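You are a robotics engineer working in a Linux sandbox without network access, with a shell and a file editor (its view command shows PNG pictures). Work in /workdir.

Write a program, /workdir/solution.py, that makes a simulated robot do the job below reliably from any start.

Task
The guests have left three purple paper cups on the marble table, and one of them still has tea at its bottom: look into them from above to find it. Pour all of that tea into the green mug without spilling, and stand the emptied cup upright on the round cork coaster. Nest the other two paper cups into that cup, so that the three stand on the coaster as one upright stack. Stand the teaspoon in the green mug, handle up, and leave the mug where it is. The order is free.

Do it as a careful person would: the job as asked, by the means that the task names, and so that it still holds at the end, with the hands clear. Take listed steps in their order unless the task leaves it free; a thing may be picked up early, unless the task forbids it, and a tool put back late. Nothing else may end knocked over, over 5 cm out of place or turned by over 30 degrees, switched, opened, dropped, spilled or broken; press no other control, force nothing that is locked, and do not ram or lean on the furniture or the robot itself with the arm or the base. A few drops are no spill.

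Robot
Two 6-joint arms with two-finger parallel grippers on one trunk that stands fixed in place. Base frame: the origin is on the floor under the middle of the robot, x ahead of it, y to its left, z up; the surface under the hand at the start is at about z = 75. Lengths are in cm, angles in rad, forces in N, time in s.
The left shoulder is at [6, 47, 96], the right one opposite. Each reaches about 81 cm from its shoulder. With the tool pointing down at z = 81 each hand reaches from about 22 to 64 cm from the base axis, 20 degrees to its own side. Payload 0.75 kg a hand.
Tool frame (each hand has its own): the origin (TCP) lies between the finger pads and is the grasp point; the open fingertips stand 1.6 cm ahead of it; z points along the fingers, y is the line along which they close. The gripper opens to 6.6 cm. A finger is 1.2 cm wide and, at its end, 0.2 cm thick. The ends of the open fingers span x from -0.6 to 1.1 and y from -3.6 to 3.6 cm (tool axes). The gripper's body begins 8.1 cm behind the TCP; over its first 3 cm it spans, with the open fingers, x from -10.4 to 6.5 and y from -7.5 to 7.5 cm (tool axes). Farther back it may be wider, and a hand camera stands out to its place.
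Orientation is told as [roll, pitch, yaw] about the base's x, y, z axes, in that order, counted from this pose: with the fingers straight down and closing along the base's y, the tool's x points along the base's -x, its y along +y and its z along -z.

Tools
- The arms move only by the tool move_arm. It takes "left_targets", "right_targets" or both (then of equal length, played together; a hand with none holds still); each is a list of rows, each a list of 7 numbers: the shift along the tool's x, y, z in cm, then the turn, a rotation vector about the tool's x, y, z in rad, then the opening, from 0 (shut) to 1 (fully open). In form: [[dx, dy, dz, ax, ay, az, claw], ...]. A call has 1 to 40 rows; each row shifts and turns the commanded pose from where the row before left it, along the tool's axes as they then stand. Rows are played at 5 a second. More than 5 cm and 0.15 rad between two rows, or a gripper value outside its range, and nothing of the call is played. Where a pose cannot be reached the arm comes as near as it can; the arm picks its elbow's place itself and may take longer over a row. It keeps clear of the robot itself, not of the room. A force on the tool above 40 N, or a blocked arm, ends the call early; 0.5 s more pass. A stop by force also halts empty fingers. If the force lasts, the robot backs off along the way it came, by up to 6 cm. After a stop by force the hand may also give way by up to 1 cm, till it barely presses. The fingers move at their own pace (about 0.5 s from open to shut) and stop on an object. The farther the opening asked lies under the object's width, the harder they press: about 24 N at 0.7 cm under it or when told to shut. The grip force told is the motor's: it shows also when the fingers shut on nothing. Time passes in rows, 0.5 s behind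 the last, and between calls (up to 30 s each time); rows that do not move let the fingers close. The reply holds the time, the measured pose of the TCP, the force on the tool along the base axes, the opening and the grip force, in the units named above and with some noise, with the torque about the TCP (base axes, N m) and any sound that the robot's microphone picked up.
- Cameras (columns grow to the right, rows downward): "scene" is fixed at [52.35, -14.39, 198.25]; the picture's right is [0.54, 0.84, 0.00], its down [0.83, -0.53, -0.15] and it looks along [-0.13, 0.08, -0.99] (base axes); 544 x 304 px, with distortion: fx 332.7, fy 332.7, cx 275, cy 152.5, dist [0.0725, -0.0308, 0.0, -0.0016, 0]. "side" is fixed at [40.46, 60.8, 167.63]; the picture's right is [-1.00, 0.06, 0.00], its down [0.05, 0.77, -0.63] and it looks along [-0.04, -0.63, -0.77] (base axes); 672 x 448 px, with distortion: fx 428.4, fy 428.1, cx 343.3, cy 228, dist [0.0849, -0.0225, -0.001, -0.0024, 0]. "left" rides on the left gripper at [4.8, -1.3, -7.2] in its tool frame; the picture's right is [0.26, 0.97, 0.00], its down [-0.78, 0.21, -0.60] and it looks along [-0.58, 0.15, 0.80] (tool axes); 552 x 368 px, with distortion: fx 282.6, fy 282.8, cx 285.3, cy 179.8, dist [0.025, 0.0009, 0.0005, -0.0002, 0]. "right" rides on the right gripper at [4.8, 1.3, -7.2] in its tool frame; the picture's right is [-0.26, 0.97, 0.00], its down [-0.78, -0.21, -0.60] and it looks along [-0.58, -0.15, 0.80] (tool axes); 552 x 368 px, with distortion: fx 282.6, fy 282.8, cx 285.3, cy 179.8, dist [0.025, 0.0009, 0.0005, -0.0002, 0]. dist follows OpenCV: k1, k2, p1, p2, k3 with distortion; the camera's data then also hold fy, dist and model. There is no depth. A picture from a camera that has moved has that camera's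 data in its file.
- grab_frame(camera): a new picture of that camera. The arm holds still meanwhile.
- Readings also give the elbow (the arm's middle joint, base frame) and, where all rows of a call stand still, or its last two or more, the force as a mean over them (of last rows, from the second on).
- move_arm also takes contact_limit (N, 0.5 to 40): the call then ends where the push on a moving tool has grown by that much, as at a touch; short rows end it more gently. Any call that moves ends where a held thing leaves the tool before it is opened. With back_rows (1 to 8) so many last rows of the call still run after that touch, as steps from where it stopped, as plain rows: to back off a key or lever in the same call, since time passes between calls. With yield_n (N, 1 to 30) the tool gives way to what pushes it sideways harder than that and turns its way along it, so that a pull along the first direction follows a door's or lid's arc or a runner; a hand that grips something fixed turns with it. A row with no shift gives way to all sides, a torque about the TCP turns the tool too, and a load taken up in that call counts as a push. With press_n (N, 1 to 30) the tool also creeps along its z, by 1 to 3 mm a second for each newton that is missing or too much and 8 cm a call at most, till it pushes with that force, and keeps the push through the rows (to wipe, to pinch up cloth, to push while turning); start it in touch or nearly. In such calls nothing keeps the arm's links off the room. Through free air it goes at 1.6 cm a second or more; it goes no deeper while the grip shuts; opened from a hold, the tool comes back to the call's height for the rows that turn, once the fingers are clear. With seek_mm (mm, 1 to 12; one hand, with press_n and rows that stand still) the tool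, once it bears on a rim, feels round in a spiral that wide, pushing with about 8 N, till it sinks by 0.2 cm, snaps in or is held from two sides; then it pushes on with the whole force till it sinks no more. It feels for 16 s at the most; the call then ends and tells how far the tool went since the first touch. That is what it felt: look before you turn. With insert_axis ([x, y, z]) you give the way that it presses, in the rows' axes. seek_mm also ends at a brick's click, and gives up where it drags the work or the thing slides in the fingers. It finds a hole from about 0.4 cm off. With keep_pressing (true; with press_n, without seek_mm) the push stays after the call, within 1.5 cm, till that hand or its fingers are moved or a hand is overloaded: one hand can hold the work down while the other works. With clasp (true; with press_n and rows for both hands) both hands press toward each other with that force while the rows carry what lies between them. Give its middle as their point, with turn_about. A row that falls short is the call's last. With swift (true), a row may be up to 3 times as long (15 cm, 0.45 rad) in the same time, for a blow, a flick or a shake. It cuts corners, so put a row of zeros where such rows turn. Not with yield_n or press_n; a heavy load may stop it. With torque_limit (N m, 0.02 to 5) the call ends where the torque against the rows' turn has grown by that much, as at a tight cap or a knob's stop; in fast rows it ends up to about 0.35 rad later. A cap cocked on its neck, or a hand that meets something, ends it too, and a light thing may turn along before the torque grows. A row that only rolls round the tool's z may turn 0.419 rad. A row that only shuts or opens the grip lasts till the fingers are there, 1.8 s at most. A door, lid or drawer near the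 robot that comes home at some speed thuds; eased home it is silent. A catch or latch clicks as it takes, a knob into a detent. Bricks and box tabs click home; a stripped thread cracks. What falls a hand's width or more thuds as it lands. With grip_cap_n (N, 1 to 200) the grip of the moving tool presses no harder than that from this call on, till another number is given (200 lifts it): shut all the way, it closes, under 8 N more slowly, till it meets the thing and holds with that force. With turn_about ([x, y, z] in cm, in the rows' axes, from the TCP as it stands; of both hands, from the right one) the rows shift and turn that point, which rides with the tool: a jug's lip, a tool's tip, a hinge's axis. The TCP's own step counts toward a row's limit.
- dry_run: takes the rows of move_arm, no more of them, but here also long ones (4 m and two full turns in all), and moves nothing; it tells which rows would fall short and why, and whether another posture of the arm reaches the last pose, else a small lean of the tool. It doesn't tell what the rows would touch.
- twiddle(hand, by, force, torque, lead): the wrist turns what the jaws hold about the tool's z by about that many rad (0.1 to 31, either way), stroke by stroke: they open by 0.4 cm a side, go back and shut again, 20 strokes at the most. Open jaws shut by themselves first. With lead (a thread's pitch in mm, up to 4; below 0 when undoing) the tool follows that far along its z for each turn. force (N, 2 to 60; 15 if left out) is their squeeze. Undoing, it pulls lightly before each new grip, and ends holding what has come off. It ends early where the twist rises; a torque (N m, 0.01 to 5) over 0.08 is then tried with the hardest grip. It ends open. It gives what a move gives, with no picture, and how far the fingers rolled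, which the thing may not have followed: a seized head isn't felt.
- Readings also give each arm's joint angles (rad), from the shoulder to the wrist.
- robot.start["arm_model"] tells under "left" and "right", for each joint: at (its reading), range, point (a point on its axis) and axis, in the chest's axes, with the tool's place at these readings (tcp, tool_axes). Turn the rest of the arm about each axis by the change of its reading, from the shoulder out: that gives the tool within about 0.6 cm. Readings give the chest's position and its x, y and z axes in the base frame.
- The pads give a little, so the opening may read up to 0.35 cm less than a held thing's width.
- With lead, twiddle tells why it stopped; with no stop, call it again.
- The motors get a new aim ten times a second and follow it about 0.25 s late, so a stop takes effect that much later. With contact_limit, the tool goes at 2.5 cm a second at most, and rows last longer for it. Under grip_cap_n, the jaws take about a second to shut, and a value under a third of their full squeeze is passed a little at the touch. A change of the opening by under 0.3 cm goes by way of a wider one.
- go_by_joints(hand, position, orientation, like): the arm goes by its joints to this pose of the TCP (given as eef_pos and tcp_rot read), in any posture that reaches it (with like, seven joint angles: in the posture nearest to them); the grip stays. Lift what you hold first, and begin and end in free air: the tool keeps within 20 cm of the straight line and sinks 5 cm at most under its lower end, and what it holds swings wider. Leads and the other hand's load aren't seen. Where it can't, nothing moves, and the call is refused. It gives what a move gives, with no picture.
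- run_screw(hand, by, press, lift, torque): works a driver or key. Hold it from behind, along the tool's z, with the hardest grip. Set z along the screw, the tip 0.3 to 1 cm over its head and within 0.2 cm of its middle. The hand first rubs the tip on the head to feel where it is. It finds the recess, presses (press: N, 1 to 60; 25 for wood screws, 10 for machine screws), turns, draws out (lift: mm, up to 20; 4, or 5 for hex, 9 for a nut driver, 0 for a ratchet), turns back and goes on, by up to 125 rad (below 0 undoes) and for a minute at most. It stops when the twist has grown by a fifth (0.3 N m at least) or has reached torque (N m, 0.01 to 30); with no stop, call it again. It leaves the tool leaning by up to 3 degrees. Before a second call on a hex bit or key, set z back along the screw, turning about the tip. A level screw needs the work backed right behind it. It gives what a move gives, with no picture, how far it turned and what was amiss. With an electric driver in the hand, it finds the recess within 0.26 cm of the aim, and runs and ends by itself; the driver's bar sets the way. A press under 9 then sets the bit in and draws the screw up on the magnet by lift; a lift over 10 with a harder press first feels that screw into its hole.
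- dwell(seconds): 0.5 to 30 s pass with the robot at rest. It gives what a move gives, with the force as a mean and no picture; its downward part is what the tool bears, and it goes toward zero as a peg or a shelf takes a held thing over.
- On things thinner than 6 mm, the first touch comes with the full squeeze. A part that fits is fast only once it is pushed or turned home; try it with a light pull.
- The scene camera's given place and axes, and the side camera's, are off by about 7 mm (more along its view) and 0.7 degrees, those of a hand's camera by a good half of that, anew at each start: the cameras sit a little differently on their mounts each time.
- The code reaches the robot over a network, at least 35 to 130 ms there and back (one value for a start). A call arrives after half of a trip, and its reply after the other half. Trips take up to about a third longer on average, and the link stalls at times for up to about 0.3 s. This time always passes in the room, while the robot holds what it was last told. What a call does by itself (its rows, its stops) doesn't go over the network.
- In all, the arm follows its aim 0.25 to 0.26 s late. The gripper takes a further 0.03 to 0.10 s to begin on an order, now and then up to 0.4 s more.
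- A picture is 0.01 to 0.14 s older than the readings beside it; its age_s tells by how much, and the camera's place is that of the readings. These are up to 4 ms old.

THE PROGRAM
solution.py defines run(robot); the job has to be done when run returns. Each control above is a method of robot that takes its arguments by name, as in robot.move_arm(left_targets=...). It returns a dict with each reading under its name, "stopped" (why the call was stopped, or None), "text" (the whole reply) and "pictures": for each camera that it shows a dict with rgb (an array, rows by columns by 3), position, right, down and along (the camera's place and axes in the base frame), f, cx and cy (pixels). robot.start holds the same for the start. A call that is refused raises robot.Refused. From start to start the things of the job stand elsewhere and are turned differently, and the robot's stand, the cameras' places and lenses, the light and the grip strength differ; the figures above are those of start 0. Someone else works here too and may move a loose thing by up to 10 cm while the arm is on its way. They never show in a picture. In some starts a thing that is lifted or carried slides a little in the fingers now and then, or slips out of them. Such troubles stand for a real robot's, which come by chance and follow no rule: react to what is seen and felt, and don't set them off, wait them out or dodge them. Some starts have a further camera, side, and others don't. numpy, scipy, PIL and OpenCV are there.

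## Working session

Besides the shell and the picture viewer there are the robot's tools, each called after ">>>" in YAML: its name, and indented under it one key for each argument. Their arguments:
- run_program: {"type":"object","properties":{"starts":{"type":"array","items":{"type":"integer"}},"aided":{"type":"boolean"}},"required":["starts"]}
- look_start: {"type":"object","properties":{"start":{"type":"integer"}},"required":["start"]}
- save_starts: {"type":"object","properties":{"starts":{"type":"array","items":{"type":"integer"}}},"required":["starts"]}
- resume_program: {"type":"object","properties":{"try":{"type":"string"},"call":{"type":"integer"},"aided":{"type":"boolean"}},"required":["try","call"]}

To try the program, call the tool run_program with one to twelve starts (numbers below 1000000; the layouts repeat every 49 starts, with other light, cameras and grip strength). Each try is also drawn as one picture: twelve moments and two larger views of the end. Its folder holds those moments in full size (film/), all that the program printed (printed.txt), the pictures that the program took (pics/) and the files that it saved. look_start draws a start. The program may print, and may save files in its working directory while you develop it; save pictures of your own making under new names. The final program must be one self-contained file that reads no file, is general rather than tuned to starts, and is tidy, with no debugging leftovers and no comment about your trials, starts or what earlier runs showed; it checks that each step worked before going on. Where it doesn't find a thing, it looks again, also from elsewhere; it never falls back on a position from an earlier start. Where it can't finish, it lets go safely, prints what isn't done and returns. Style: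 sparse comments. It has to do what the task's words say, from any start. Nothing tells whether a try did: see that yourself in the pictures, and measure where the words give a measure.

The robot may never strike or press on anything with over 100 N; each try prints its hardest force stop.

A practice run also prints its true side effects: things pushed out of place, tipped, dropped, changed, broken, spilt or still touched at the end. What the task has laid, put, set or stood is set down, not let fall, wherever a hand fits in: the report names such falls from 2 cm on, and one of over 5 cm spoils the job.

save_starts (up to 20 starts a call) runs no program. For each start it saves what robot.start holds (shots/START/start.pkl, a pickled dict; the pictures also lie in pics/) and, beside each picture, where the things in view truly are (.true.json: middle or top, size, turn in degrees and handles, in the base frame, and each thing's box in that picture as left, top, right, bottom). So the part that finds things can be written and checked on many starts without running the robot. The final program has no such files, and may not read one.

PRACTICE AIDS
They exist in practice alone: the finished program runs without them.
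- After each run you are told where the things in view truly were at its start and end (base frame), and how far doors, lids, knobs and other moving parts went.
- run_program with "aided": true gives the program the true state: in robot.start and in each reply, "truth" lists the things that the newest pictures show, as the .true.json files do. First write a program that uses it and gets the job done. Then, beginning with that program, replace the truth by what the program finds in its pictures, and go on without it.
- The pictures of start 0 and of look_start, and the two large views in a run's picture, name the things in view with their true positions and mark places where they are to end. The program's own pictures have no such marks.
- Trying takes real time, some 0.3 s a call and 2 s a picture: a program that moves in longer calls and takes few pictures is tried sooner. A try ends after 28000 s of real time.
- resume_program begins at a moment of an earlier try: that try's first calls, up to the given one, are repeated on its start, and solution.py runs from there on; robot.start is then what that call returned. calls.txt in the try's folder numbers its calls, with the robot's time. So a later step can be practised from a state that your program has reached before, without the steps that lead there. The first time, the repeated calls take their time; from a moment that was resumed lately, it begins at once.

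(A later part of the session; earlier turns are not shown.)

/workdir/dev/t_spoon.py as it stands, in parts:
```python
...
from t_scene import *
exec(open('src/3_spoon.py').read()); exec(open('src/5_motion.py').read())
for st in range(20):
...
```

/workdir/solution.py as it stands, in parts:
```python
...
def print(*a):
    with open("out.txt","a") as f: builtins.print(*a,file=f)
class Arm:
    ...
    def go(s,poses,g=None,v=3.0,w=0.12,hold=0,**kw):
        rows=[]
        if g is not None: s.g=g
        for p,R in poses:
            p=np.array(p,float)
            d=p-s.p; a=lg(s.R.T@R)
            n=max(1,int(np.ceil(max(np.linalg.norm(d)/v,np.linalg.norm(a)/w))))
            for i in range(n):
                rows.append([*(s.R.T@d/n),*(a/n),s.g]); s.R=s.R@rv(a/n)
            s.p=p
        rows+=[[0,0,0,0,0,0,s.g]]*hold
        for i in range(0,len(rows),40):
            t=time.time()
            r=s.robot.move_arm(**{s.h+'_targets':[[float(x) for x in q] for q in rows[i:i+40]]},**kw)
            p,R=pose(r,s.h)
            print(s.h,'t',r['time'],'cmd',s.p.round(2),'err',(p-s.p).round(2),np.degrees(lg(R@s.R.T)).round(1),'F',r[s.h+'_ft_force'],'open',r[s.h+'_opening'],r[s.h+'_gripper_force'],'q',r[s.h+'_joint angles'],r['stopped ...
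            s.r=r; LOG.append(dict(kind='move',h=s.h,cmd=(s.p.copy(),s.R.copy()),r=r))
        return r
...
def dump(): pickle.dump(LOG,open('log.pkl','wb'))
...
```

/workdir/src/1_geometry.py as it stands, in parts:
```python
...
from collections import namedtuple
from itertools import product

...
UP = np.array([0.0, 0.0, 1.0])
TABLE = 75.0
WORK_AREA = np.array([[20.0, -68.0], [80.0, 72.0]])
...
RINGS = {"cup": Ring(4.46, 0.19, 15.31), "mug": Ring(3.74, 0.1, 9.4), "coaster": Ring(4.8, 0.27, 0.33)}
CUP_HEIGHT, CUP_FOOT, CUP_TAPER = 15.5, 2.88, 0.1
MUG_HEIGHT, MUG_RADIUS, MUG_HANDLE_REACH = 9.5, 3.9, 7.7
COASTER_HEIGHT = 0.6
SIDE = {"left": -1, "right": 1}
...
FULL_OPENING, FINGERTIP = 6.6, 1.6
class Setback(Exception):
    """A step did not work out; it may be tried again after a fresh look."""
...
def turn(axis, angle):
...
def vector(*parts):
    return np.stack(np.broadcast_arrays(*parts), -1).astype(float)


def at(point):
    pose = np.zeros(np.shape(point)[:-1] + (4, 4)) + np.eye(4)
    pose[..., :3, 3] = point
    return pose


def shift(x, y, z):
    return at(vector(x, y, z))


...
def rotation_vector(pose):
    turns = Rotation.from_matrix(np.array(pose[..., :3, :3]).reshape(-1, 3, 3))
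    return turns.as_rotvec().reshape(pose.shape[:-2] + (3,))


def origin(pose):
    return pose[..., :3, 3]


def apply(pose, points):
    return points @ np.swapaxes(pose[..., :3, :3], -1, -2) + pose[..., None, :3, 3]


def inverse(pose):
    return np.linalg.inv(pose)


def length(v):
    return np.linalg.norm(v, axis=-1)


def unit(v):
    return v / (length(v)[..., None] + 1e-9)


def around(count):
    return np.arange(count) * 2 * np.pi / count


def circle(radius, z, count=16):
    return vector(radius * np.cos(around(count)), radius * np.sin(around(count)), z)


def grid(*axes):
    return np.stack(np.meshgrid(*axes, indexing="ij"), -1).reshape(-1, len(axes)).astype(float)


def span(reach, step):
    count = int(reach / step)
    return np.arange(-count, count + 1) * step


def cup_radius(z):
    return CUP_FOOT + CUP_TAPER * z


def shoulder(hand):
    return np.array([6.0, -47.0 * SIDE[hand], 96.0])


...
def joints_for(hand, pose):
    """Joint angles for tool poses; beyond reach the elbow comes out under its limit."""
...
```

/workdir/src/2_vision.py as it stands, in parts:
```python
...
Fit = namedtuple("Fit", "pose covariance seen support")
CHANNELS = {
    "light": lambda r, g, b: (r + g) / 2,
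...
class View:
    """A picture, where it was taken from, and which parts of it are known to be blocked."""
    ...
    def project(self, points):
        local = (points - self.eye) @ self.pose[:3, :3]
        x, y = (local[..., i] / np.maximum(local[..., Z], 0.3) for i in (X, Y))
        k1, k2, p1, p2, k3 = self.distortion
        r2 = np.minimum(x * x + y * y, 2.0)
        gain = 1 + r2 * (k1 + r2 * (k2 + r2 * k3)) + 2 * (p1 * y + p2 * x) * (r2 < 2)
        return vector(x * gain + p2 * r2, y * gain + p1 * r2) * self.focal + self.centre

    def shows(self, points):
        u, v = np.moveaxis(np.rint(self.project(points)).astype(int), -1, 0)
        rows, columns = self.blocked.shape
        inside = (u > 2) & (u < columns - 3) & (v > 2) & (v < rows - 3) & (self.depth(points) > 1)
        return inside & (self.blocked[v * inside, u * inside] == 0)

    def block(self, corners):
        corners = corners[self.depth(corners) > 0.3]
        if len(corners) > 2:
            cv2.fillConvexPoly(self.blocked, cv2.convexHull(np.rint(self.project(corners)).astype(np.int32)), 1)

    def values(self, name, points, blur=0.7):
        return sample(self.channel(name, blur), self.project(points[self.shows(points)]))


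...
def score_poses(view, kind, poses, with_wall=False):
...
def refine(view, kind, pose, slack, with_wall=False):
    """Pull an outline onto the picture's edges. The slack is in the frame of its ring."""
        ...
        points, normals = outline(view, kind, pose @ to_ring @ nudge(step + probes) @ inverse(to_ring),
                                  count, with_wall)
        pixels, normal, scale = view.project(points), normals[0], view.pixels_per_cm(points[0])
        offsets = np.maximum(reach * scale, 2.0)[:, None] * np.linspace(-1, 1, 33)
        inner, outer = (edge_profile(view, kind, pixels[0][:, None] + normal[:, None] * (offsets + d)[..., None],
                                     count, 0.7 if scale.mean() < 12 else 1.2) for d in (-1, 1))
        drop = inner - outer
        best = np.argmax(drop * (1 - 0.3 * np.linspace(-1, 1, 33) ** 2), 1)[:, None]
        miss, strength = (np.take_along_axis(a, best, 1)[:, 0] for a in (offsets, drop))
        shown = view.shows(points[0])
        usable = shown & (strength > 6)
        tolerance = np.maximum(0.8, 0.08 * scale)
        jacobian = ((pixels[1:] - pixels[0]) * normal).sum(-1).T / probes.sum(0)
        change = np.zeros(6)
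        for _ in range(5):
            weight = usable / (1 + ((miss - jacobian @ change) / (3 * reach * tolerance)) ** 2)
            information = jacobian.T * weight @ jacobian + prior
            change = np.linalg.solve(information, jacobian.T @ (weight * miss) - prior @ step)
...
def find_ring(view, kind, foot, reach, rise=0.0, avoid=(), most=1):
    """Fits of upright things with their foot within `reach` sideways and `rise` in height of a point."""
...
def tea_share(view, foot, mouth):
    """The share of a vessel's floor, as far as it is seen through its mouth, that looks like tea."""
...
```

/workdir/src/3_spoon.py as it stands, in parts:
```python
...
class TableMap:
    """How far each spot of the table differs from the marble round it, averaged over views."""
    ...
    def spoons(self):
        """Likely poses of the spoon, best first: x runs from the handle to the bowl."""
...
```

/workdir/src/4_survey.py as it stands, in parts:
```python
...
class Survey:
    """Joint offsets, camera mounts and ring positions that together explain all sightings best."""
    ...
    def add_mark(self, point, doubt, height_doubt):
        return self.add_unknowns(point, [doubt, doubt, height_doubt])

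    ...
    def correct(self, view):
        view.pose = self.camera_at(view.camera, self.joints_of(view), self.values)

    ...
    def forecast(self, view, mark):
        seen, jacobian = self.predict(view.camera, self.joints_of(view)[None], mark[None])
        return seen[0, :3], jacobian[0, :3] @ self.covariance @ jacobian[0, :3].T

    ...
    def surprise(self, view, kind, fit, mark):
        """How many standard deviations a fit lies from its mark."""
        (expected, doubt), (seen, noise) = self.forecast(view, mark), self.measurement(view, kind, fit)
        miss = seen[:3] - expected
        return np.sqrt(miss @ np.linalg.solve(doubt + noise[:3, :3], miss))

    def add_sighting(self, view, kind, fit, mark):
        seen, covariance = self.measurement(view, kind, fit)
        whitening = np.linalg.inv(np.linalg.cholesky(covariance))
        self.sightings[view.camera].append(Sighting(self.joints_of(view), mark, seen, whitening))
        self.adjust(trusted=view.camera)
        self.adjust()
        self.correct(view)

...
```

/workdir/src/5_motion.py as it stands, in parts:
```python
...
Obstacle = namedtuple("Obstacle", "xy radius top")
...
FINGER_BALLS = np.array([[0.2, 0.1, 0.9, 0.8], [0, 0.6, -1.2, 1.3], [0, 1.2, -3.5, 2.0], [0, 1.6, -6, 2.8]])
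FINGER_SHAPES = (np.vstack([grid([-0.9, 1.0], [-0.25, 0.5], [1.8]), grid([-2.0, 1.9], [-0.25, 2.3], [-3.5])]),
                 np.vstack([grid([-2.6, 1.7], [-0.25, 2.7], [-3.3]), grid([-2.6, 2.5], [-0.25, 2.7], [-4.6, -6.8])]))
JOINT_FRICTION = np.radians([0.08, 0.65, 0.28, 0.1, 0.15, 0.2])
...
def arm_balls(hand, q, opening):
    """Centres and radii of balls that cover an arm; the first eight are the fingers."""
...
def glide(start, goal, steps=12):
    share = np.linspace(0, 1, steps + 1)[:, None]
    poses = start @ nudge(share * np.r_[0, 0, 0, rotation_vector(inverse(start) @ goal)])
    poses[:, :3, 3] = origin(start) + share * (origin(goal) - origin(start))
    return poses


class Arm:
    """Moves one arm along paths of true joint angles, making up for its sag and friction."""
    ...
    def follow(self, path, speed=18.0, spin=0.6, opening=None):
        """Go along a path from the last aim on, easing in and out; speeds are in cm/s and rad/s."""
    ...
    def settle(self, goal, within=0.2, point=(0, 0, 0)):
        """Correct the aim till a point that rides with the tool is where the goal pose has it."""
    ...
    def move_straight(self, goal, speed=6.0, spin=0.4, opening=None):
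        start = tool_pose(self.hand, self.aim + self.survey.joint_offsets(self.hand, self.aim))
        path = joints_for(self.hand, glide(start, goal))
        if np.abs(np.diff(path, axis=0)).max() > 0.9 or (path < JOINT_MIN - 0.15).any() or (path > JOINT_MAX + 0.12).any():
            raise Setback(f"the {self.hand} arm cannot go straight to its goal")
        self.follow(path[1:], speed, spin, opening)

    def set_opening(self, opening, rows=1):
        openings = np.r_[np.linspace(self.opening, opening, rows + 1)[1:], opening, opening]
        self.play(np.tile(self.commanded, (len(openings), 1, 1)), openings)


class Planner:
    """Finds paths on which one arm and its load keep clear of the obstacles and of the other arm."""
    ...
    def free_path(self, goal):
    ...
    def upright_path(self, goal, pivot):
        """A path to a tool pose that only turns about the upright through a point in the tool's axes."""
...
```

View /workdir/v/a.png

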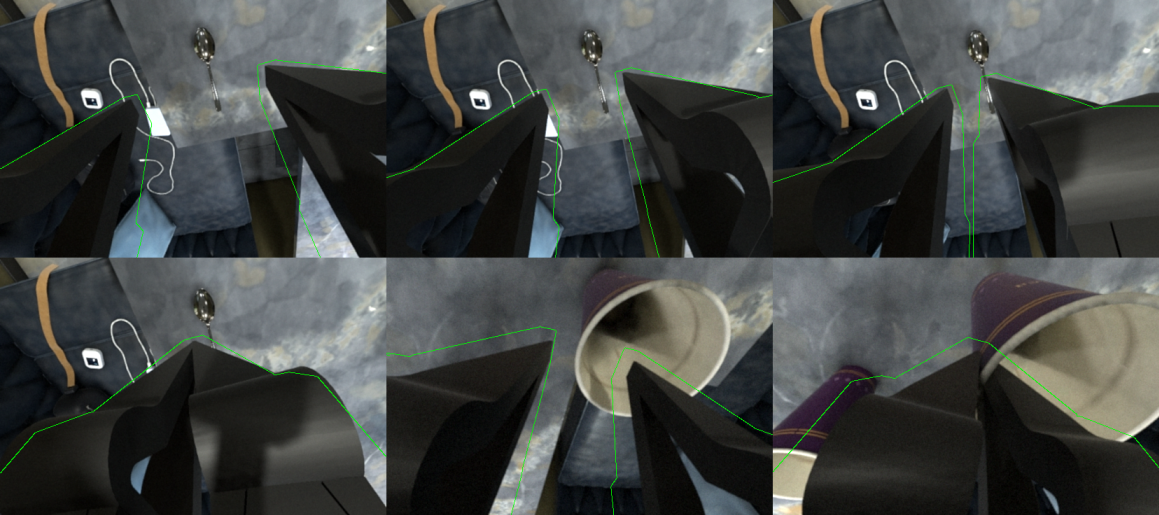

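```bash
cd /workdir; python3 - <<'E'
import re
p='src/2_vision.py'; s=open(p).read()
s=s.replace("""        miss, strength = (np.take_along_axis(a, best, 1)[:, 0] for a in (offsets, drop))
""","""        miss, strength = (np.take_along_axis(a, best, 1)[:, 0] for a in (offsets - EDGE_BLOOM, drop))
""").replace("CHANNELS = {","EDGE_BLOOM = 0.22\nCHANNELS = {")
s=s.replace("""    def values(self""","""    def block_balls(self, centres, radii):
        for centre, radius in zip(centres, radii):
            self.block(centre + circle(radius, 0, 8) @ self.pose[:3, :3].T)

    def without(self, bodies):
        \"\"\"The same view with these bodies blocked too.\"\"\"
        view = copy(self)
        view.blocked = self.blocked.copy()
        for corners in bodies:
            view.block(corners)
        return view

    def values(self""")
open(p,'w').write(s)
p='src/1_geometry.py'; s=open(p).read()
s=s.replace("from itertools import product","from copy import copy\nfrom itertools import product"); open(p,'w').write(s)
p='src/5_motion.py'; s=open(p).read()
s=s.replace("grid([-2.0, 1.9], [-0.25, 2.3], [-3.5])","grid([-1.9, 2.0], [-0.2, 2.3], [-3.5])").replace("grid([-2.6, 1.7], [-0.25, 2.7], [-3.3]), grid([-2.6, 2.5], [-0.25, 2.7], [-4.6, -6.8])","grid([-2.4, 1.9], [-0.2, 2.7], [-3.3]), grid([-2.4, 2.8], [-0.1, 2.6], [-4.6, -6.8])")
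open(p,'w').write(s)
E
cat > src/6_scene.py <<'E'

# ---------------------------------------------------------------- looking round

WANTED = {"cup": 3, "mug": 1, "coaster": 1}
MOVED_BY_OTHERS = 13.0


class Thing:
    """A round thing that stands upright; a stack of cups is known by its top one."""

    def __init__(self, survey, kind, foot):
        self.survey, self.kind = survey, kind
        self.has_tea, self.count = None, 1
        self.stands_at(foot)

    def stands_at(self, foot, doubt=8.0, height_doubt=0.04):
        self.mark = self.survey.add_mark(foot + RINGS[self.kind].height * UP, doubt, height_doubt)

    @property
    def ring(self):
        return self.survey.values[self.mark]

    @property
    def foot(self):
        return self.ring - RINGS[self.kind].height * UP

    @property
    def body(self):
        radius = RINGS[self.kind].radius + 0.4
        return np.vstack([self.ring + circle(radius, 0.2), self.foot + circle(3.1 if self.kind == "cup" else radius, 0)])

    @property
    def obstacles(self):
        xy, top = self.ring[:2], self.ring[Z] + 0.2
        return {"cup": [Obstacle(xy, 4.7, top)], "coaster": [],
                "mug": [Obstacle(xy, MUG_RADIUS, top), Obstacle(xy, MUG_HANDLE_REACH, top - 1.0)]}[self.kind]


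class Scene:
    """The robot, and what it knows of the things on the table."""

    def __init__(self, robot):
        self.robot, self.readings = robot, dict(robot.start)
        self.survey = Survey(robot.start)
        self.arms = [Arm(robot, self.readings, self.survey, hand) for hand in SIDE]
        self.fixed_cameras = [camera for camera in robot.start["pictures"] if camera not in SIDE]
        self.things = []
        self.postures_seen_from = {hand: [] for hand in SIDE}

    def all(self, kind):
        return [thing for thing in self.things if thing.kind == kind]

    def other(self, arm):
        return self.arms[1 - self.arms.index(arm)]

    def arms_by_distance(self, point):
        return sorted(self.arms, key=lambda arm: length(point - shoulder(arm.hand)))

    def planner(self, arm, ignoring=None):
        obstacles = [obstacle for thing in self.things if thing is not ignoring for obstacle in thing.obstacles]
        return Planner(arm, self.other(arm), obstacles)

    def travel(self, arm, joints, opening=None, speed=18.0):
        arm.follow(self.planner(arm).free_path(joints), speed, speed / 30, opening)

    def aim_camera(self, arm, eyes, target):
        """Postures that show a target above the fingers from these places, and their costs."""
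        along = unit(target - eyes)
        poses = at(eyes) @ turn(Z, np.arctan2(along[:, Y], along[:, X])) @ turn(Y, np.arccos(along[:, Z]))
        poses = poses[:, None] @ turn(Z, around(18)) @ turn(X, -0.24) @ inverse(self.survey.mounts[arm.hand])
        postures = joints_for(arm.hand, poses.reshape(-1, 4, 4))
        return postures, self.planner(arm).cost(postures[:, None], opening=FULL_OPENING, need=3.0)

    def park(self, arm, watching=None):
        """Draw an empty hand back beside its shoulder, with its camera on a point."""
        target = np.r_[WORK_AREA.mean(0), TABLE] if watching is None else watching
        postures, cost = self.aim_camera(arm, shoulder(arm.hand) + grid([20, 24], [-6 * SIDE[arm.hand]], [24]), target)
        self.travel(arm, postures[np.argmin(cost + 0.3 * length(postures - [0, -0.4, 1.6, 0, 1.5, 0]))], FULL_OPENING)

    def look(self, camera):
        view = View(camera, self.robot.grab_frame(camera=camera)["pictures"][camera])
        self.survey.correct(view)
        for arm in self.arms:
            if arm.hand == camera:
                for shape, side in product(FINGER_SHAPES, (1, -1)):
                    view.block(apply(arm.pose, (shape + [0, arm.opening / 2, 0]) * [1, side, 1]))
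            else:
                view.block_balls(*arm_balls(arm.hand, arm.joints, arm.opening))
        return view

    def look_at(self, arm, target, distances, tilts):
        """A hand camera's view of a point from a posture unlike the earlier ones; None if out of reach."""
        distance, tilt, heading = grid(distances, tilts, around(12)).T
        eyes = target + distance[:, None] * vector(np.sin(tilt) * np.cos(heading), np.sin(tilt) * np.sin(heading),
                                                   np.cos(tilt))
        postures, cost = self.aim_camera(arm, eyes, target)
        if not np.isfinite(cost).any():
            return None
        earlier = self.postures_seen_from[arm.hand]
        cost += 0.25 * length(postures - arm.joints)
        if earlier:
            novelty = length((postures[:, None] - np.array(earlier)) * [1, 1, 1, 1, 1.5, 0.5]).min(1)
            cost -= 1.2 * np.minimum(novelty, 1.3)
        earlier.append(postures[np.argmin(cost)])
        self.travel(arm, earlier[-1], FULL_OPENING)
        return self.look(arm.hand)

    def unhidden(self, view, thing):
        """The view with all blocked that may hide the thing's ring."""
        reach = length((thing.ring - view.eye)[:2])
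        return view.without([apply(arm.pose, arm.load) for arm in self.arms if arm.load is not None]
                            + [other.body for other in self.things if other.ring[Z] > thing.ring[Z] + 0.5
                               and length((other.ring - view.eye)[:2]) < reach + 4])

    def sight(self, view, thing, search=False):
        """Whether the view shows the thing, whose place is then brought up to date; None if it is hidden."""
        ring = RINGS[thing.kind]
        clear = self.unhidden(view, thing)
        in_sight = clear.shows(thing.ring + circle(ring.radius + ring.bead, 0, 24)).mean()
        doubt = np.sqrt(np.linalg.eigvalsh(self.survey.forecast(view, thing.mark)[1])[-1])
        rise = min(2 * doubt, 4.0) if view.camera in SIDE else 0.0
        others = [other.foot for other in self.all(thing.kind) if other is not thing]
        fits = find_ring(clear, thing.kind, thing.foot, min(1 + 4 * doubt, 9), rise, others) if in_sight > 0.25 else []
        if search and not fits:
            fits = find_ring(clear, thing.kind, thing.foot, MOVED_BY_OTHERS, rise, others)
        if not fits:
            return False if in_sight > 0.5 else None
        if self.survey.surprise(view, thing.kind, fits[0], thing.mark) > 5:
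            if not search:
                return False
            thing.stands_at(np.r_[origin(fits[0].pose)[:2], thing.foot[Z]])
        self.survey.add_sighting(view, thing.kind, fits[0], thing.mark)
        return True

    def sight_all(self, view):
        for thing in sorted(self.things, key=lambda thing: length(view.project(thing.ring) - view.centre)):
            self.sight(view, thing)

    def discover(self, view):
        """Add the things that are still missing, as far as the view shows them."""
        self.sight_all(view)
        for kind, wanted in WANTED.items():
            missing = wanted - sum(thing.count for thing in self.all(kind))
            taken = [thing.foot for thing in self.things if (thing.kind == "coaster") == (kind == "coaster")]
            if missing:
                for fit in find_ring(view, kind, np.r_[WORK_AREA.mean(0), TABLE], 80, 0, taken, missing):
                    if fit.support > 0.85 and fit.seen > 0.6:
                        self.things.append(Thing(self.survey, kind, np.r_[origin(fit.pose)[:2], TABLE]))
                        self.survey.add_sighting(copy(view), kind, fit, self.things[-1].mark)

    def missing(self):
        return [kind for kind, wanted in WANTED.items() if sum(thing.count for thing in self.all(kind)) < wanted]

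    def sweep(self):
        """Views of the whole table by the free hands."""
        for y, x in product((-45, -20, 0, 20, 45), (38, 56)):
            target = np.array([x, y, TABLE])
            arm = self.arms_by_distance(target)[0]
            view = self.look_at(arm, target, [40, 45], [0.2, 0.4, 0.6]) if arm.load is None else None
            if view:
                self.park(arm)
                yield view

    def find_everything(self):
        for camera in self.fixed_cameras:
            self.discover(self.look(camera))
        views = self.sweep()
        while self.missing():
            view = next(views, None)
            if view is None:
                raise Setback("not found: " + ", ".join(self.missing()))
            self.discover(view)

    def calibrate(self, arm):
        """Look at the things within reach from unlike postures."""
        near = sorted(self.things, key=lambda thing: length(thing.ring - shoulder(arm.hand)))
        near = near[:max(2, sum(length(thing.ring - shoulder(arm.hand)) < 62 for thing in near))]
        for i in range(5):
            target = (near[i % len(near)].ring + near[(i + 1) % len(near)].ring) / 2
            view = self.look_at(arm, target, [28, 36, 44], [0.3, 0.6, 0.9])
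            if view:
                self.sight_all(view)

    def confirm(self, thing, arm):
        """Find a thing anew without moving; tells how far it lies from where it was believed to be."""
        before, missed = thing.foot, False
        for camera in [arm.hand, *self.fixed_cameras, self.other(arm).hand]:
            seen = self.sight(self.look(camera), thing, search=True)
            if seen:
                return length(thing.foot - before)
            missed = missed or seen is False
        if missed:
            raise Setback(f"the {thing.kind} is no longer where it was")
        return 0.0

    def inspect(self, thing):
        """Look into a vessel from above, to place it exactly and to see whether it holds tea."""
        for arm in 2 * self.arms_by_distance(thing.ring):
            view = self.look_at(arm, thing.ring, [18, 22, 26], [0.05, 0.15, 0.25]) if arm.load is None else None
            if view and self.sight(view, thing, search=True):
                share = tea_share(view, thing.foot, RINGS[thing.kind])
                self.sight_all(view)
                if share is not None:
                    thing.has_tea = share > 0.3
                    return arm
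            if view:
                self.park(arm)
                self.confirm(thing, arm)
        raise Setback(f"no view into the {thing.kind}")

    def spoons_in(self, views, near=None):
        views = [view.without(thing.body + shift for thing in self.things for shift in circle(3, 0, 4)) for view in views]
        area = WORK_AREA if near is None else np.clip([near[:2] - 22, near[:2] + 22], *WORK_AREA)
        return TableMap(views, *area).spoons()

    def find_spoon(self):
        guesses = self.spoons_in([self.look(camera) for camera in self.fixed_cameras])
        for guess in guesses[:4]:
            place = origin(guess.pose)
            arm = self.arms_by_distance(place)[0]
            views = [self.look_at(arm, place, [24, 28], [0.1, 0.3]) for _ in range(2)]
            if all(views):
                spoon = self.spoons_in(views, place)[0]
                if spoon.score > 0.13:
                    return spoon.pose
        raise Setback("not found: teaspoon")

E
cat > src/7_job.py <<'E'

# ---------------------------------------------------------------- the job

CUP_POINTS = np.vstack([circle(cup_radius(z) + 0.2 * (z == CUP_HEIGHT), z, 10) for z in np.linspace(0, CUP_HEIGHT, 7)])
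CUP_LIP = np.array([4.45, 0, CUP_HEIGHT])
CUP_OPENING, SPOON_OPENING = 4.0, 3.2
CUP_LEANS = (0.0, 0.2, 0.4, 0.55)
CARRY_HEIGHT = 2.8
# Tilt of the cup in degrees, and how far its lip then is short of the mug's middle and above the mug's rim.
POUR = np.array([[0, 9.0, 8.8], [15, 7.0, 8.4], [30, 4.8, 7.4], [45, 2.4, 5.8], [55, 1.2, 4.4], [63, 1.0, 3.4],
                 [72, 1.0, 2.6], [80, 0.9, 2.2], [88, 0.7, 2.2], [98, 0.5, 2.3], [108, 0.4, 2.5]])
LAST_DRY_STEP, LAST_FLOWING_STEP = 3, 8


def cup_grip(hand, lean, depth):
    """The cup's pose in the tool's axes when its wall is pinched; it hangs where the hand's camera sees it."""
    wall = shift(0.1 - cup_radius(CUP_HEIGHT), 0, CUP_HEIGHT) @ turn(Y, -CUP_TAPER) @ shift(0, 0, -depth)
    return inverse(wall @ turn(Z, SIDE[hand] * np.pi / 2) @ turn(Y, np.pi - lean))


def pour_poses(mug_foot, headings, lips, grip):
    """Tool poses, shaped (choice, step), that pour towards these headings over these places of the rim."""
    tilt, back, height = POUR.T
    cup = shift(-back, 0, MUG_HEIGHT + height) @ turn(Y, np.radians(tilt)) @ at(-CUP_LIP)
    return at(mug_foot) @ turn(Z, headings)[:, None] @ cup @ turn(Z, lips)[:, None] @ inverse(grip)


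def spoon_grip(lean, flip):
    """The spoon's pose in the tool's axes when the fingertips, on the table, hold the end of its handle."""
    tips = shift(-4.2, 0, 0.6 * np.sin(lean) - 0.8) @ turn(Y, -lean) @ turn(Z, flip) @ turn(X, np.pi)
    return inverse(tips @ shift(0, 0, -FINGERTIP))


def standing_spoon_poses(mug_foot):
    """Spoon poses, shaped (choice, step), that lower it bowl first into the mug."""
    heading, slant = grid(around(24), [0.0, 0.2]).T
    poses = turn(Z, heading) @ shift(-6 * slant, 0, 1.3) @ turn(Y, np.pi / 2 + slant) @ shift(-7, 0, 0)
    return at(mug_foot + grid([0], [0], [10.5, 5, 0])) @ poses[:, None]


def raised(pose, height):
    return shift(0, 0, height) @ pose


class Job:
    def __init__(self, robot):
        self.scene = Scene(robot)
        self.held = self.grip = self.tea_cup = self.stack = None
        self.surveyed = self.poured = self.spoon_stands = False

    @property
    def mug(self):
        return self.scene.all("mug")[0]

    @property
    def coaster(self):
        return self.scene.all("coaster")[0]

    # ------------------------------------------------------------ cups

    def grasp_choices(self, arm, cup, grip, lift=4.5):
        """Postures that pinch a standing cup all round its rim, and their costs."""
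        poses = at(cup.foot) @ turn(Z, around(24)) @ inverse(grip)
        postures = joints_for(arm.hand, np.stack([raised(poses, lift), poses], 1))
        return poses, postures[:, 1], self.scene.planner(arm, cup).cost(postures, opening=CUP_OPENING)

    def pour_choices(self, arm, grip, ignoring=None):
        headings, lips = grid(around(24), span(1.1, 0.5)).T
        postures = joints_for(arm.hand, pour_poses(self.mug.foot, headings, lips, grip))
        cost = self.scene.planner(arm, ignoring).cost(postures, apply(grip, CUP_POINTS), 0.0)
        wrist_turns = np.abs(np.diff(postures[..., 3], axis=1)).max(1)
        return np.c_[headings, lips], postures[:, 0], cost + 0.3 * np.abs(lips) + 1.5 * wrist_turns

    def stand_choices(self, arm, grip, foot, lift, ignoring=None):
        """Postures that hold a cup upright above a place, to lower it there, and their costs."""
        poses = at(foot) @ turn(Z, around(24)) @ inverse(grip)
        postures = joints_for(arm.hand, np.stack([raised(poses, lift), poses], 1))
        return around(24), postures[:, 0], self.scene.planner(arm, ignoring).cost(postures, apply(grip, CUP_POINTS), 0.0)

    def plan_grasp(self, cup, depth, next_choices):
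        """The arm, grip and tool pose that suit both the cup's place and what comes next; None if none does."""
        best, best_cost = None, np.inf
        for arm, lean in product(self.scene.arms, CUP_LEANS):
            grip = cup_grip(arm.hand, lean, depth)
            poses, postures, cost = self.grasp_choices(arm, cup, grip)
            if np.isfinite(cost).any():
                _, next_postures, next_cost = next_choices(arm, grip)
                cost = cost + lean + (next_cost + 0.3 * length(postures[:, None] - next_postures)).min(1)
                if cost.min() < best_cost:
                    best, best_cost = (arm, grip, poses[np.argmin(cost)]), cost.min()
        return best

    def choose(self, arm, choices, purpose):
        options, postures, cost = choices
        if not np.isfinite(cost).any():
            raise Setback(f"the {arm.hand} arm has no posture to {purpose}")
        return options[np.argmin(cost + 0.3 * length(postures - arm.joints))]

    def see_cup_in_hand(self, arm, grip):
        """The pose in the tool's axes of the cup between the fingers, or None if there is none."""
        view = self.scene.look(arm.hand)
        swing, roll, slide = grid(span(0.5, 0.04), span(0.16, 0.08), span(1.2, 0.3)).T
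        pinch = origin(inverse(grip))
        poses = arm.pose @ turn(Y, swing) @ grip @ at(pinch) @ turn(Z, roll) @ at(-pinch) @ shift(0, 0, slide)
        scores = score_poses(view, "cup", poses, with_wall=True) - 4 * np.abs(swing)
        fits = [refine(view, "cup", pose, (0.5, 0.5, 0.7, 0.06, 0.06, 1e-3), with_wall=True)
                for pose in (arm.pose @ grip, *poses[np.argsort(-scores)[:2]])]
        fit = max(fits, key=lambda fit: fit.support * fit.seen)
        return inverse(arm.pose) @ fit.pose if fit.support > 0.55 and fit.seen > 0.2 else None

    def check_grip(self, arm):
        grip = self.see_cup_in_hand(arm, self.grip)
        if grip is None:
            raise Setback("the cup is not in the fingers")
        self.grip, arm.load = grip, apply(grip, CUP_POINTS)

    def pick_cup(self, cup, depth, next_choices):
        """Pinch a cup by its wall and lift it. Gives the arm, or None if no arm can do what comes next."""
        scene = self.scene
        for _ in range(5):
            plan = self.plan_grasp(cup, depth, next_choices)
            if plan is None:
                return None
            arm, grip, pose = plan
            from_cup = at(-cup.foot) @ pose
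            scene.travel(arm, joints_for(arm.hand, raised(pose, depth + 3.6)), CUP_OPENING)
            arm.settle(raised(pose, depth + 3.6), 0.4)
            if scene.confirm(cup, arm) > 1.0:
                continue
            pose = at(cup.foot) @ from_cup
            arm.move_straight(pose, 4)
            arm.settle(pose)
            between = self.see_cup_in_hand(arm, grip)
            if between is None or length(apply(between, CUP_LIP[None]) - apply(grip, CUP_LIP[None])) > 1.0:
                arm.move_straight(raised(pose, depth + 3.6), 4)
                scene.confirm(cup, arm)
                continue
            arm.set_opening(0.0, rows=7)
            scene.things.remove(cup)
            self.held, self.grip, arm.load = cup, grip, apply(grip, CUP_POINTS)
            arm.move_straight(raised(pose, CARRY_HEIGHT), 3)
            self.check_grip(arm)
            return arm
        raise Setback("the cup does not stay where it is seen")

    def carry(self, arm, pose):
        path = self.scene.planner(arm).upright_path(pose, origin(self.grip))
        arm.follow(path, 10.0, 0.45)

    def hold_over(self, arm, target, height, lowest):
        """Bring the held cup upright over a thing, its foot so high above the thing's. Gives its heading."""
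        for _ in range(5):
            heading = self.choose(arm, self.stand_choices(arm, self.grip, target.foot + lowest * UP, height - lowest,
                                                          target), f"reach over the {target.kind}")
            above = shift(0, 0, height) @ turn(Z, heading)
            self.carry(arm, at(target.foot) @ above @ inverse(self.grip))
            self.check_grip(arm)
            self.place_cup(arm, at(target.foot) @ above)
            if self.scene.confirm(target, arm) < 0.6:
                return heading
        raise Setback(f"the {target.kind} does not stay where it is seen")

    def place_cup(self, arm, cup_pose, speed=4.0, within=0.2):
        pose = cup_pose @ inverse(self.grip)
        arm.move_straight(pose, speed)
        arm.settle(pose, within, origin(self.grip))

    def release_cup(self, arm):
        arm.set_opening(2.4, rows=5)
        cup, self.held, arm.load = self.held, None, None
        arm.move_straight(raised(arm.pose, 5.0), 3)
        return cup

    def set_down(self, arm, foot, heading):
        pose = at(foot) @ turn(Z, heading)
        self.place_cup(arm, raised(pose, 0.7))
        self.check_grip(arm)
        self.place_cup(arm, raised(pose, -0.1), 1.5, 0.35)
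        self.held.stands_at(foot, 0.5)
        self.scene.things.append(self.held)
        self.scene.confirm(self.release_cup(arm), arm)

    # ------------------------------------------------------------ steps

    def survey(self):
        scene = self.scene
        for arm in scene.arms:
            scene.park(arm)
        scene.find_everything()
        for arm in scene.arms:
            scene.calibrate(arm)
            scene.park(arm)
        for cup in scene.all("cup"):
            scene.park(scene.inspect(cup))
        with_tea = [cup for cup in scene.all("cup") if cup.has_tea]
        if len(with_tea) != 1:
            raise Setback(f"{len(with_tea)} cups seem to hold tea")
        self.tea_cup, self.surveyed = with_tea[0], True

    def pour(self):
        scene, cup, mug = self.scene, self.tea_cup, self.mug
        for arm in scene.arms:
            scene.park(arm, mug.ring)
        arm = self.pick_cup(cup, 1.3, lambda arm, grip: self.pour_choices(arm, grip, cup))
        if arm is None:
            raise Setback("neither arm can pour")
        home = arm.pose @ self.grip

        def poses():
            return pour_poses(mug.foot, *choice[:, None], self.grip)[0]

        def tilt(steps, spin):
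            corners = poses()[steps]
            path = np.concatenate([glide(a, b, 4)[1:] for a, b in zip(corners, corners[1:])])
            arm.follow(joints_for(arm.hand, path), 6.0, spin)

        for _ in range(4):
            choice = self.choose(arm, self.pour_choices(arm, self.grip), "pour")
            self.carry(arm, poses()[0])
            self.check_grip(arm)
            if scene.confirm(mug, arm) > 1.0:
                continue
            tilt(np.s_[:LAST_DRY_STEP + 1], 0.25)
            self.check_grip(arm)
            if scene.confirm(mug, arm) < 0.6:
                break
            tilt(np.s_[LAST_DRY_STEP::-1], 0.25)
        else:
            raise Setback("the mug does not stay where it is seen")
        for step in range(LAST_DRY_STEP, len(POUR) - 1):
            lip = apply(self.grip @ turn(Z, -choice[1]), CUP_LIP[None])[0]
            arm.settle(poses()[step], 0.25 if step == LAST_DRY_STEP else 0.5, lip)
            tilt(np.s_[step:step + 2], 0.045 if LAST_DRY_STEP < step < LAST_FLOWING_STEP else 0.12)
            self.check_grip(arm)
        scene.readings.update(scene.robot.dwell(seconds=4))
        tilt(np.s_[::-1], 0.3)
        self.check_grip(arm)
        self.carry(arm, at(cup.foot + CARRY_HEIGHT * UP) @ turn(Z, np.arctan2(home[1, 0], home[0, 0])) @ inverse(self.grip))
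        self.set_down(arm, cup.foot, np.arctan2(home[1, 0], home[0, 0]))
        scene.park(arm)
        scene.park(scene.inspect(cup))
        if cup.has_tea:
            raise Setback("there is still tea in the cup")
        self.poured = True

    def stand_on_coaster(self):
        cup, coaster = self.tea_cup, self.coaster
        arm = self.pick_cup(cup, 0.8, lambda arm, grip: self.stand_choices(arm, grip, coaster.foot + UP, 3, cup))
        if arm is None:
            raise Setback("neither arm can take the cup to the coaster")
        heading = self.hold_over(arm, coaster, CARRY_HEIGHT, COASTER_HEIGHT)
        self.set_down(arm, coaster.foot + COASTER_HEIGHT * UP, heading)
        self.stack = cup

    def nest_one(self):
        scene, stack = self.scene, self.stack
        cup = min((cup for cup in scene.all("cup") if cup is not stack), key=lambda cup: length(cup.foot - stack.foot))
        arm = self.pick_cup(cup, 0.4, lambda arm, grip: self.stand_choices(arm, grip, stack.foot + 2 * UP, CUP_HEIGHT, stack))
        if arm is None:
            raise Setback("neither arm can take a cup to the stack")
        heading = self.hold_over(arm, stack, CUP_HEIGHT + 2, 2)
        for height in (CUP_HEIGHT + 1, 10, 5):
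            self.place_cup(arm, at(stack.foot + height * UP) @ turn(Z, heading))
            self.check_grip(arm)
        fingertips = apply(inverse(self.grip), grid([-0.7, 0.7], [0], [FINGERTIP]))
        height = CUP_HEIGHT - fingertips[:, Z].min() + 0.2
        self.place_cup(arm, at(stack.foot + height * UP) @ turn(Z, heading), 2.0, 0.35)
        self.release_cup(arm)
        stack.count += 1
        stack.stands_at(stack.foot + 1.0 * UP, 0.5, 0.7)
        scene.confirm(stack, arm)

    def stand_spoon(self):
        scene, mug = self.scene, self.mug
        for arm in scene.arms:
            scene.park(arm, mug.ring)
        spoon = scene.find_spoon()
        arm = scene.arms_by_distance(origin(spoon))[0]
        planner = scene.planner(arm)

        def stand_choices(grip):
            poses = standing_spoon_poses(mug.foot) @ inverse(grip)
            postures = joints_for(arm.hand, poses)
            return at(-mug.foot) @ poses, postures[:, 0], scene.planner(arm).cost(postures, np.zeros((1, 3)), 1.0)

        leans, flips = grid([0.1, 0.25, 0.4, 0.55], [0, np.pi]).T
        grips = spoon_grip(leans, flips)
        poses = spoon @ inverse(grips)
        cost = planner.cost(joints_for(arm.hand, np.stack([raised(poses, 6), raised(poses, 0.5)], 1)), opening=SPOON_OPENING)
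        cost += [stand_choices(grip)[2].min() for grip in grips]
        if not np.isfinite(cost).any():
            raise Setback("no way to take the spoon to the mug")
        grip, pose = grips[np.argmin(cost)], poses[np.argmin(cost)]
        scene.travel(arm, joints_for(arm.hand, raised(pose, 6)), SPOON_OPENING)
        scene.look(arm.hand)
        arm.move_straight(raised(pose, 1.8))
        arm.settle(raised(pose, 1.8))
        scene.look(arm.hand)
        arm.move_straight(raised(pose, -0.1), 2)
        arm.settle(raised(pose, -0.05), 0.35)
        scene.look(arm.hand)
        arm.set_opening(0.0, rows=6)
        arm.move_straight(raised(pose, 4), 3)
        scene.look(arm.hand)
        if arm.opening < 0.25:
            raise Setback("the spoon is not in the fingers")
        arm.load = apply(grip, SPOON_POINTS)
        for _ in range(4):
            from_mug = self.choose(arm, stand_choices(grip), "stand the spoon")
            scene.travel(arm, joints_for(arm.hand, at(mug.foot) @ from_mug[0]), speed=12)
            if scene.confirm(mug, arm) < 1.0:
                break
        for pose in at(mug.foot) @ from_mug:
            arm.move_straight(pose, 4)
            arm.settle(pose, 0.25, apply(grip, np.array([[7.0, 0, 0]]))[0])
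            scene.look(scene.other(arm).hand)
        arm.set_opening(SPOON_OPENING, rows=8)
        arm.load = None
        arm.move_straight(raised(arm.pose @ shift(0, 0, -6), 2), 3)
        arm.move_straight(raised(arm.pose, 5))
        scene.park(scene.inspect(mug))
        self.spoon_stands = True


def run(robot):
    job = Job(robot)
    job.survey()
    job.pour()
    job.stand_on_coaster()
    job.nest_one()
    job.nest_one()
    job.stand_spoon()
E
cat > dev/trace.py <<'E'


# ======================= development tracer =======================
import pickle as _pk, time as _tm, traceback as _tb, functools as _ft
_LOG=[]; _S={'truth':[], 'depth':0, 'n':0, 't':0, 'job':None, 'pic':0}
def _log(*a):
    with open('out.txt','a') as f: print('%3d %5.0f'%(_S['n'],_S['t']),' '*_S['depth'],*a,file=f)
def _f(v,n=2): return '['+' '.join('%.*f'%(n,x) for x in np.ravel(v))+']'
_KN={'used paper cup':'cup','mug':'mug','coaster':'coaster','teaspoon':'spoon'}
def _true(kind,p):
    c=[]
    for t in _S['truth']:
        if _KN.get(t['name'])==kind and 'centre' in t:
            x=np.array(t['centre'],float)
            if kind=='mug': x[:2]-=1.87*np.array([np.cos(np.radians(t['yaw'])),np.sin(np.radians(t['yaw']))])
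            c.append((x,t))
    return min(c,key=lambda c:length(c[0]-p)) if c else (None,None)
class _Robot:
    def __init__(s,r): s.r=r; s.start=r.start; s.Refused=r.Refused; _S['truth']=r.start.get('truth',[]); _LOG.append(('start',{},r.start))
    def __getattr__(s,name):
        def call(**kw):
            r=getattr(s.r,name)(**kw); _S['n']+=1; _S['t']=r.get('time',_S['t']); _S['truth']=r.get('truth',_S['truth'])
            _LOG.append((name,kw,{k:v for k,v in r.items() if k!='pictures'}))
            odd=[x for x in r['text'].split('\n') if not x.startswith(('left_','right_','time','chest','taken')) and 'allow a turn' not in x]
            if odd or r['stopped']: _log('!!',name,r['stopped'],odd)
            return r
        return call
def _wrap(cls,name,after=None,enter=False):
    f=getattr(cls,name)
    @_ft.wraps(f)
    def g(*a,**k):
        if enter: _log('>',name,*[getattr(x,'hand',getattr(x,'kind','')) for x in a[1:]]); _S['depth']+=1
        try: r=f(*a,**k)
        except Setback as e:
            if not hasattr(e,'told'): _log('SETBACK',name,e); e.told=1
            raise
        finally:
            if enter: _S['depth']-=1
        if after: after(r,*a,**k)
        return r
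    setattr(cls,name,g)
_VIEWS=[]
def _a_look(v,s,cam):
    v.n=_S['n']; d=dict(v.__dict__); d['rgb']=cv2.imencode('.png',v.rgb.astype(np.uint8))[1]; d['blocked']=cv2.imencode('.png',v.blocked)[1]; d['channels']={}
    d['truth']=_S['truth']; d['things']=[(t.kind,t.foot.copy(),t.body) for t in s.things]; d['arms']={a.hand:(a.pose,a.opening,a.load) for a in s.arms}; d['grip']=_S['job'].grip
    d['why']=[x.name for x in _tb.extract_stack() if x.name not in('g','look','_a_look')][-4:]
    _VIEWS.append(d)
def _a_sight(r,s,view,thing,search=False):
    if r is None and not search: return
    x,t=_true(thing.kind,thing.foot+[0,0,7.7]); e=''
    if r and hasattr(s.survey,'last'): e='sur %.1f seen %.2f sup %.2f'%s.survey.last
    if search or not r or s.survey.last[0]>3: _log('sight',view.camera,thing.kind,r,_f(thing.foot,1),'err '+_f((thing.foot-x)[:2]) if t else '',e,(t['foot_top_z'],t['tilt']) if t and thing.kind=='cup' and t['foot_top_z'][0]!=75 else '')
def _a_sur(r,s,view,kind,fit,mark): s.last=(r,fit.seen,fit.support)
def _a_see(r,j,arm,grip):
    if r is None: _log('in hand: NONE open',arm.opening); return
    T=arm.pose@r; c=apply(T,np.array([[0,0,7.75]]))[0]; x,t=_true('cup',c); d=inverse(grip)@r
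    _log('in hand: pinch',_f(origin(inverse(r))),'turned',_f(np.degrees(rotation_vector(d)),1),'tilt %.1f'%np.degrees(np.arccos(min(1,T[2,2]))),('true %d err %s'%(t['tilt'],_f(c-x)) if t else ''),'open',arm.opening,arm.readings[arm.hand+'_gripper_force'])
_st=Arm.settle
def _settle(s,goal,within=0.2,point=(0,0,0)):
    P=np.array([point],float); n=_S['n']; e0=(apply(s.pose,P)-apply(goal,P))[0]; r=_st(s,goal,within,point)
    _log('settle',s.hand,_f(e0),'->',_f((apply(s.pose,P)-apply(goal,P))[0]),_S['n']-n,'q',_f(s.joints,1),'F',_f(s.readings[s.hand+'_ft_force'],0)); return r
Arm.settle=_settle
def _a_cal(r,s,arm):
    v=s.survey; sd=np.sqrt(np.diag(v.covariance)); i=v.joint_error[arm.hand]; m=v.mount_error[arm.hand]
    _log('cal',arm.hand,_f(np.degrees(v.values[i]),1),_f(np.degrees(sd[i]),1),_f(v.values[m][:3]),_f(sd[m][:3]),len(v.sightings[arm.hand]))
def _a_sp(r,s,views,*a,**k):
    x,t=_true('spoon',np.zeros(3))
    _log('spoons',[v.camera for v in views],[(_f(origin(q.pose)[:2],1),round(float(np.degrees(np.arctan2(q.pose[1,0],q.pose[0,0])))),round(float(q.score),2)) for q in r[:3]],(x,t['yaw']) if t else '')
_wrap(Scene,'look',_a_look); _wrap(Scene,'sight',_a_sight); _wrap(Survey,'surprise',_a_sur); _wrap(Job,'see_cup_in_hand',_a_see); _wrap(Scene,'calibrate',_a_cal,True); _wrap(Scene,'spoons_in',_a_sp)
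_wrap(Scene,'inspect',lambda r,s,t,*a,**k:_log('tea',t.kind,t.has_tea))
_wrap(Job,'plan_grasp',lambda r,j,*a:_log('plan',r and (r[0].hand,'lean %.2f'%np.arcsin(r[1][0,2]))))
for _n in [n for n,f in vars(Job).items() if callable(f) and not n.startswith('_') and not n.endswith('choices') and n not in('see_cup_in_hand','plan_grasp','choose','check_grip','place_cup')]: _wrap(Job,_n,None,True)
_wrap(Job,'__init__',lambda r,j,*a:_S.update(job=j))
_run=run
def run(robot):
    t=_tm.time(); c=_tm.process_time()
    try: _run(_Robot(robot))
    except Exception: _log(_tb.format_exc()); print('CRASH',_tb.format_exc()[-300:])
    finally:
        _log('END real %.0f cpu %.0f'%(_tm.time()-t,_tm.process_time()-c),[(t['name'][-5:],t['centre'],t['tilt'],t['foot_top_z']) for t in _S['truth'] if 'centre' in t])
        _pk.dump(_LOG,open('log.pkl','wb')); _pk.dump(_VIEWS,open('views.pkl','wb'))
E
cat > build.sh <<'E'
#!/bin/bash
cd /workdir; cat src/[0-9]*.py > solution.py
[ "$1" = final ] || cat dev/trace.py >> solution.py
python3 -c "import solution" && wc -l solution.py; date
E
chmod +x build.sh; ./build.sh; df -h /workdir | tail -1
```

```text
1415 solution.py
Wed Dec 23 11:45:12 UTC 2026
/dev/vda        252G  1.7G   80G   3% /
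```

>>> run_program:
  starts: [6]
  aided: true

```text
start 6: the program ran to its end; ended at 0 s after 0 calls; force stops 0; side effects: none; picture: runs/005_start6/film.png
truly, at the start (base frame, cm): used paper cup middle [39.9, 9.8, 82.7], turned -39.0 degrees; mug middle [44.1, -11.1, 79.7], turned -64.0 degrees; coaster top [33.3, 36.2, 75.6], turned -77.0 degrees; used paper cup middle [63.3, 29.0, 82.7], turned 94.0 degrees; used paper cup middle [45.5, 45.8, 82.7], turned -179.0 degrees; cup far top [63.3, 29.0, 75.9], turned 94.0 degrees; teaspoon middle [41.2, -39.9, 75.7], turned 179.0 degrees; mug green top [43.3, -9.5, 75.7], turned -64.0 degrees; coaster middle [33.3, 36.2, 75.3], turned -77.0 degrees
truly, at the end (base frame, cm): used paper cup middle [39.9, 9.8, 82.7], turned -39.0 degrees; mug middle [44.1, -11.1, 79.7], turned -64.0 degrees; coaster top [33.3, 36.2, 75.6], turned -77.0 degrees; used paper cup middle [63.3, 29.0, 82.7], turned 94.0 degrees; used paper cup middle [45.5, 45.8, 82.7], turned -179.0 degrees; cup far top [63.3, 29.0, 75.9], turned 94.0 degrees; teaspoon middle [41.2, -39.9, 75.7], turned 179.0 degrees; mug green top [43.3, -9.5, 75.7], turned -64.0 degrees; coaster middle [33.3, 36.2, 75.3], turned -77.0 degrees
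CRASH ^^
    return umr_maximum(a, axis, None, out, keepdims, initial, where)
ValueError: zero-size array to reduction operation maximum which has no identity
```

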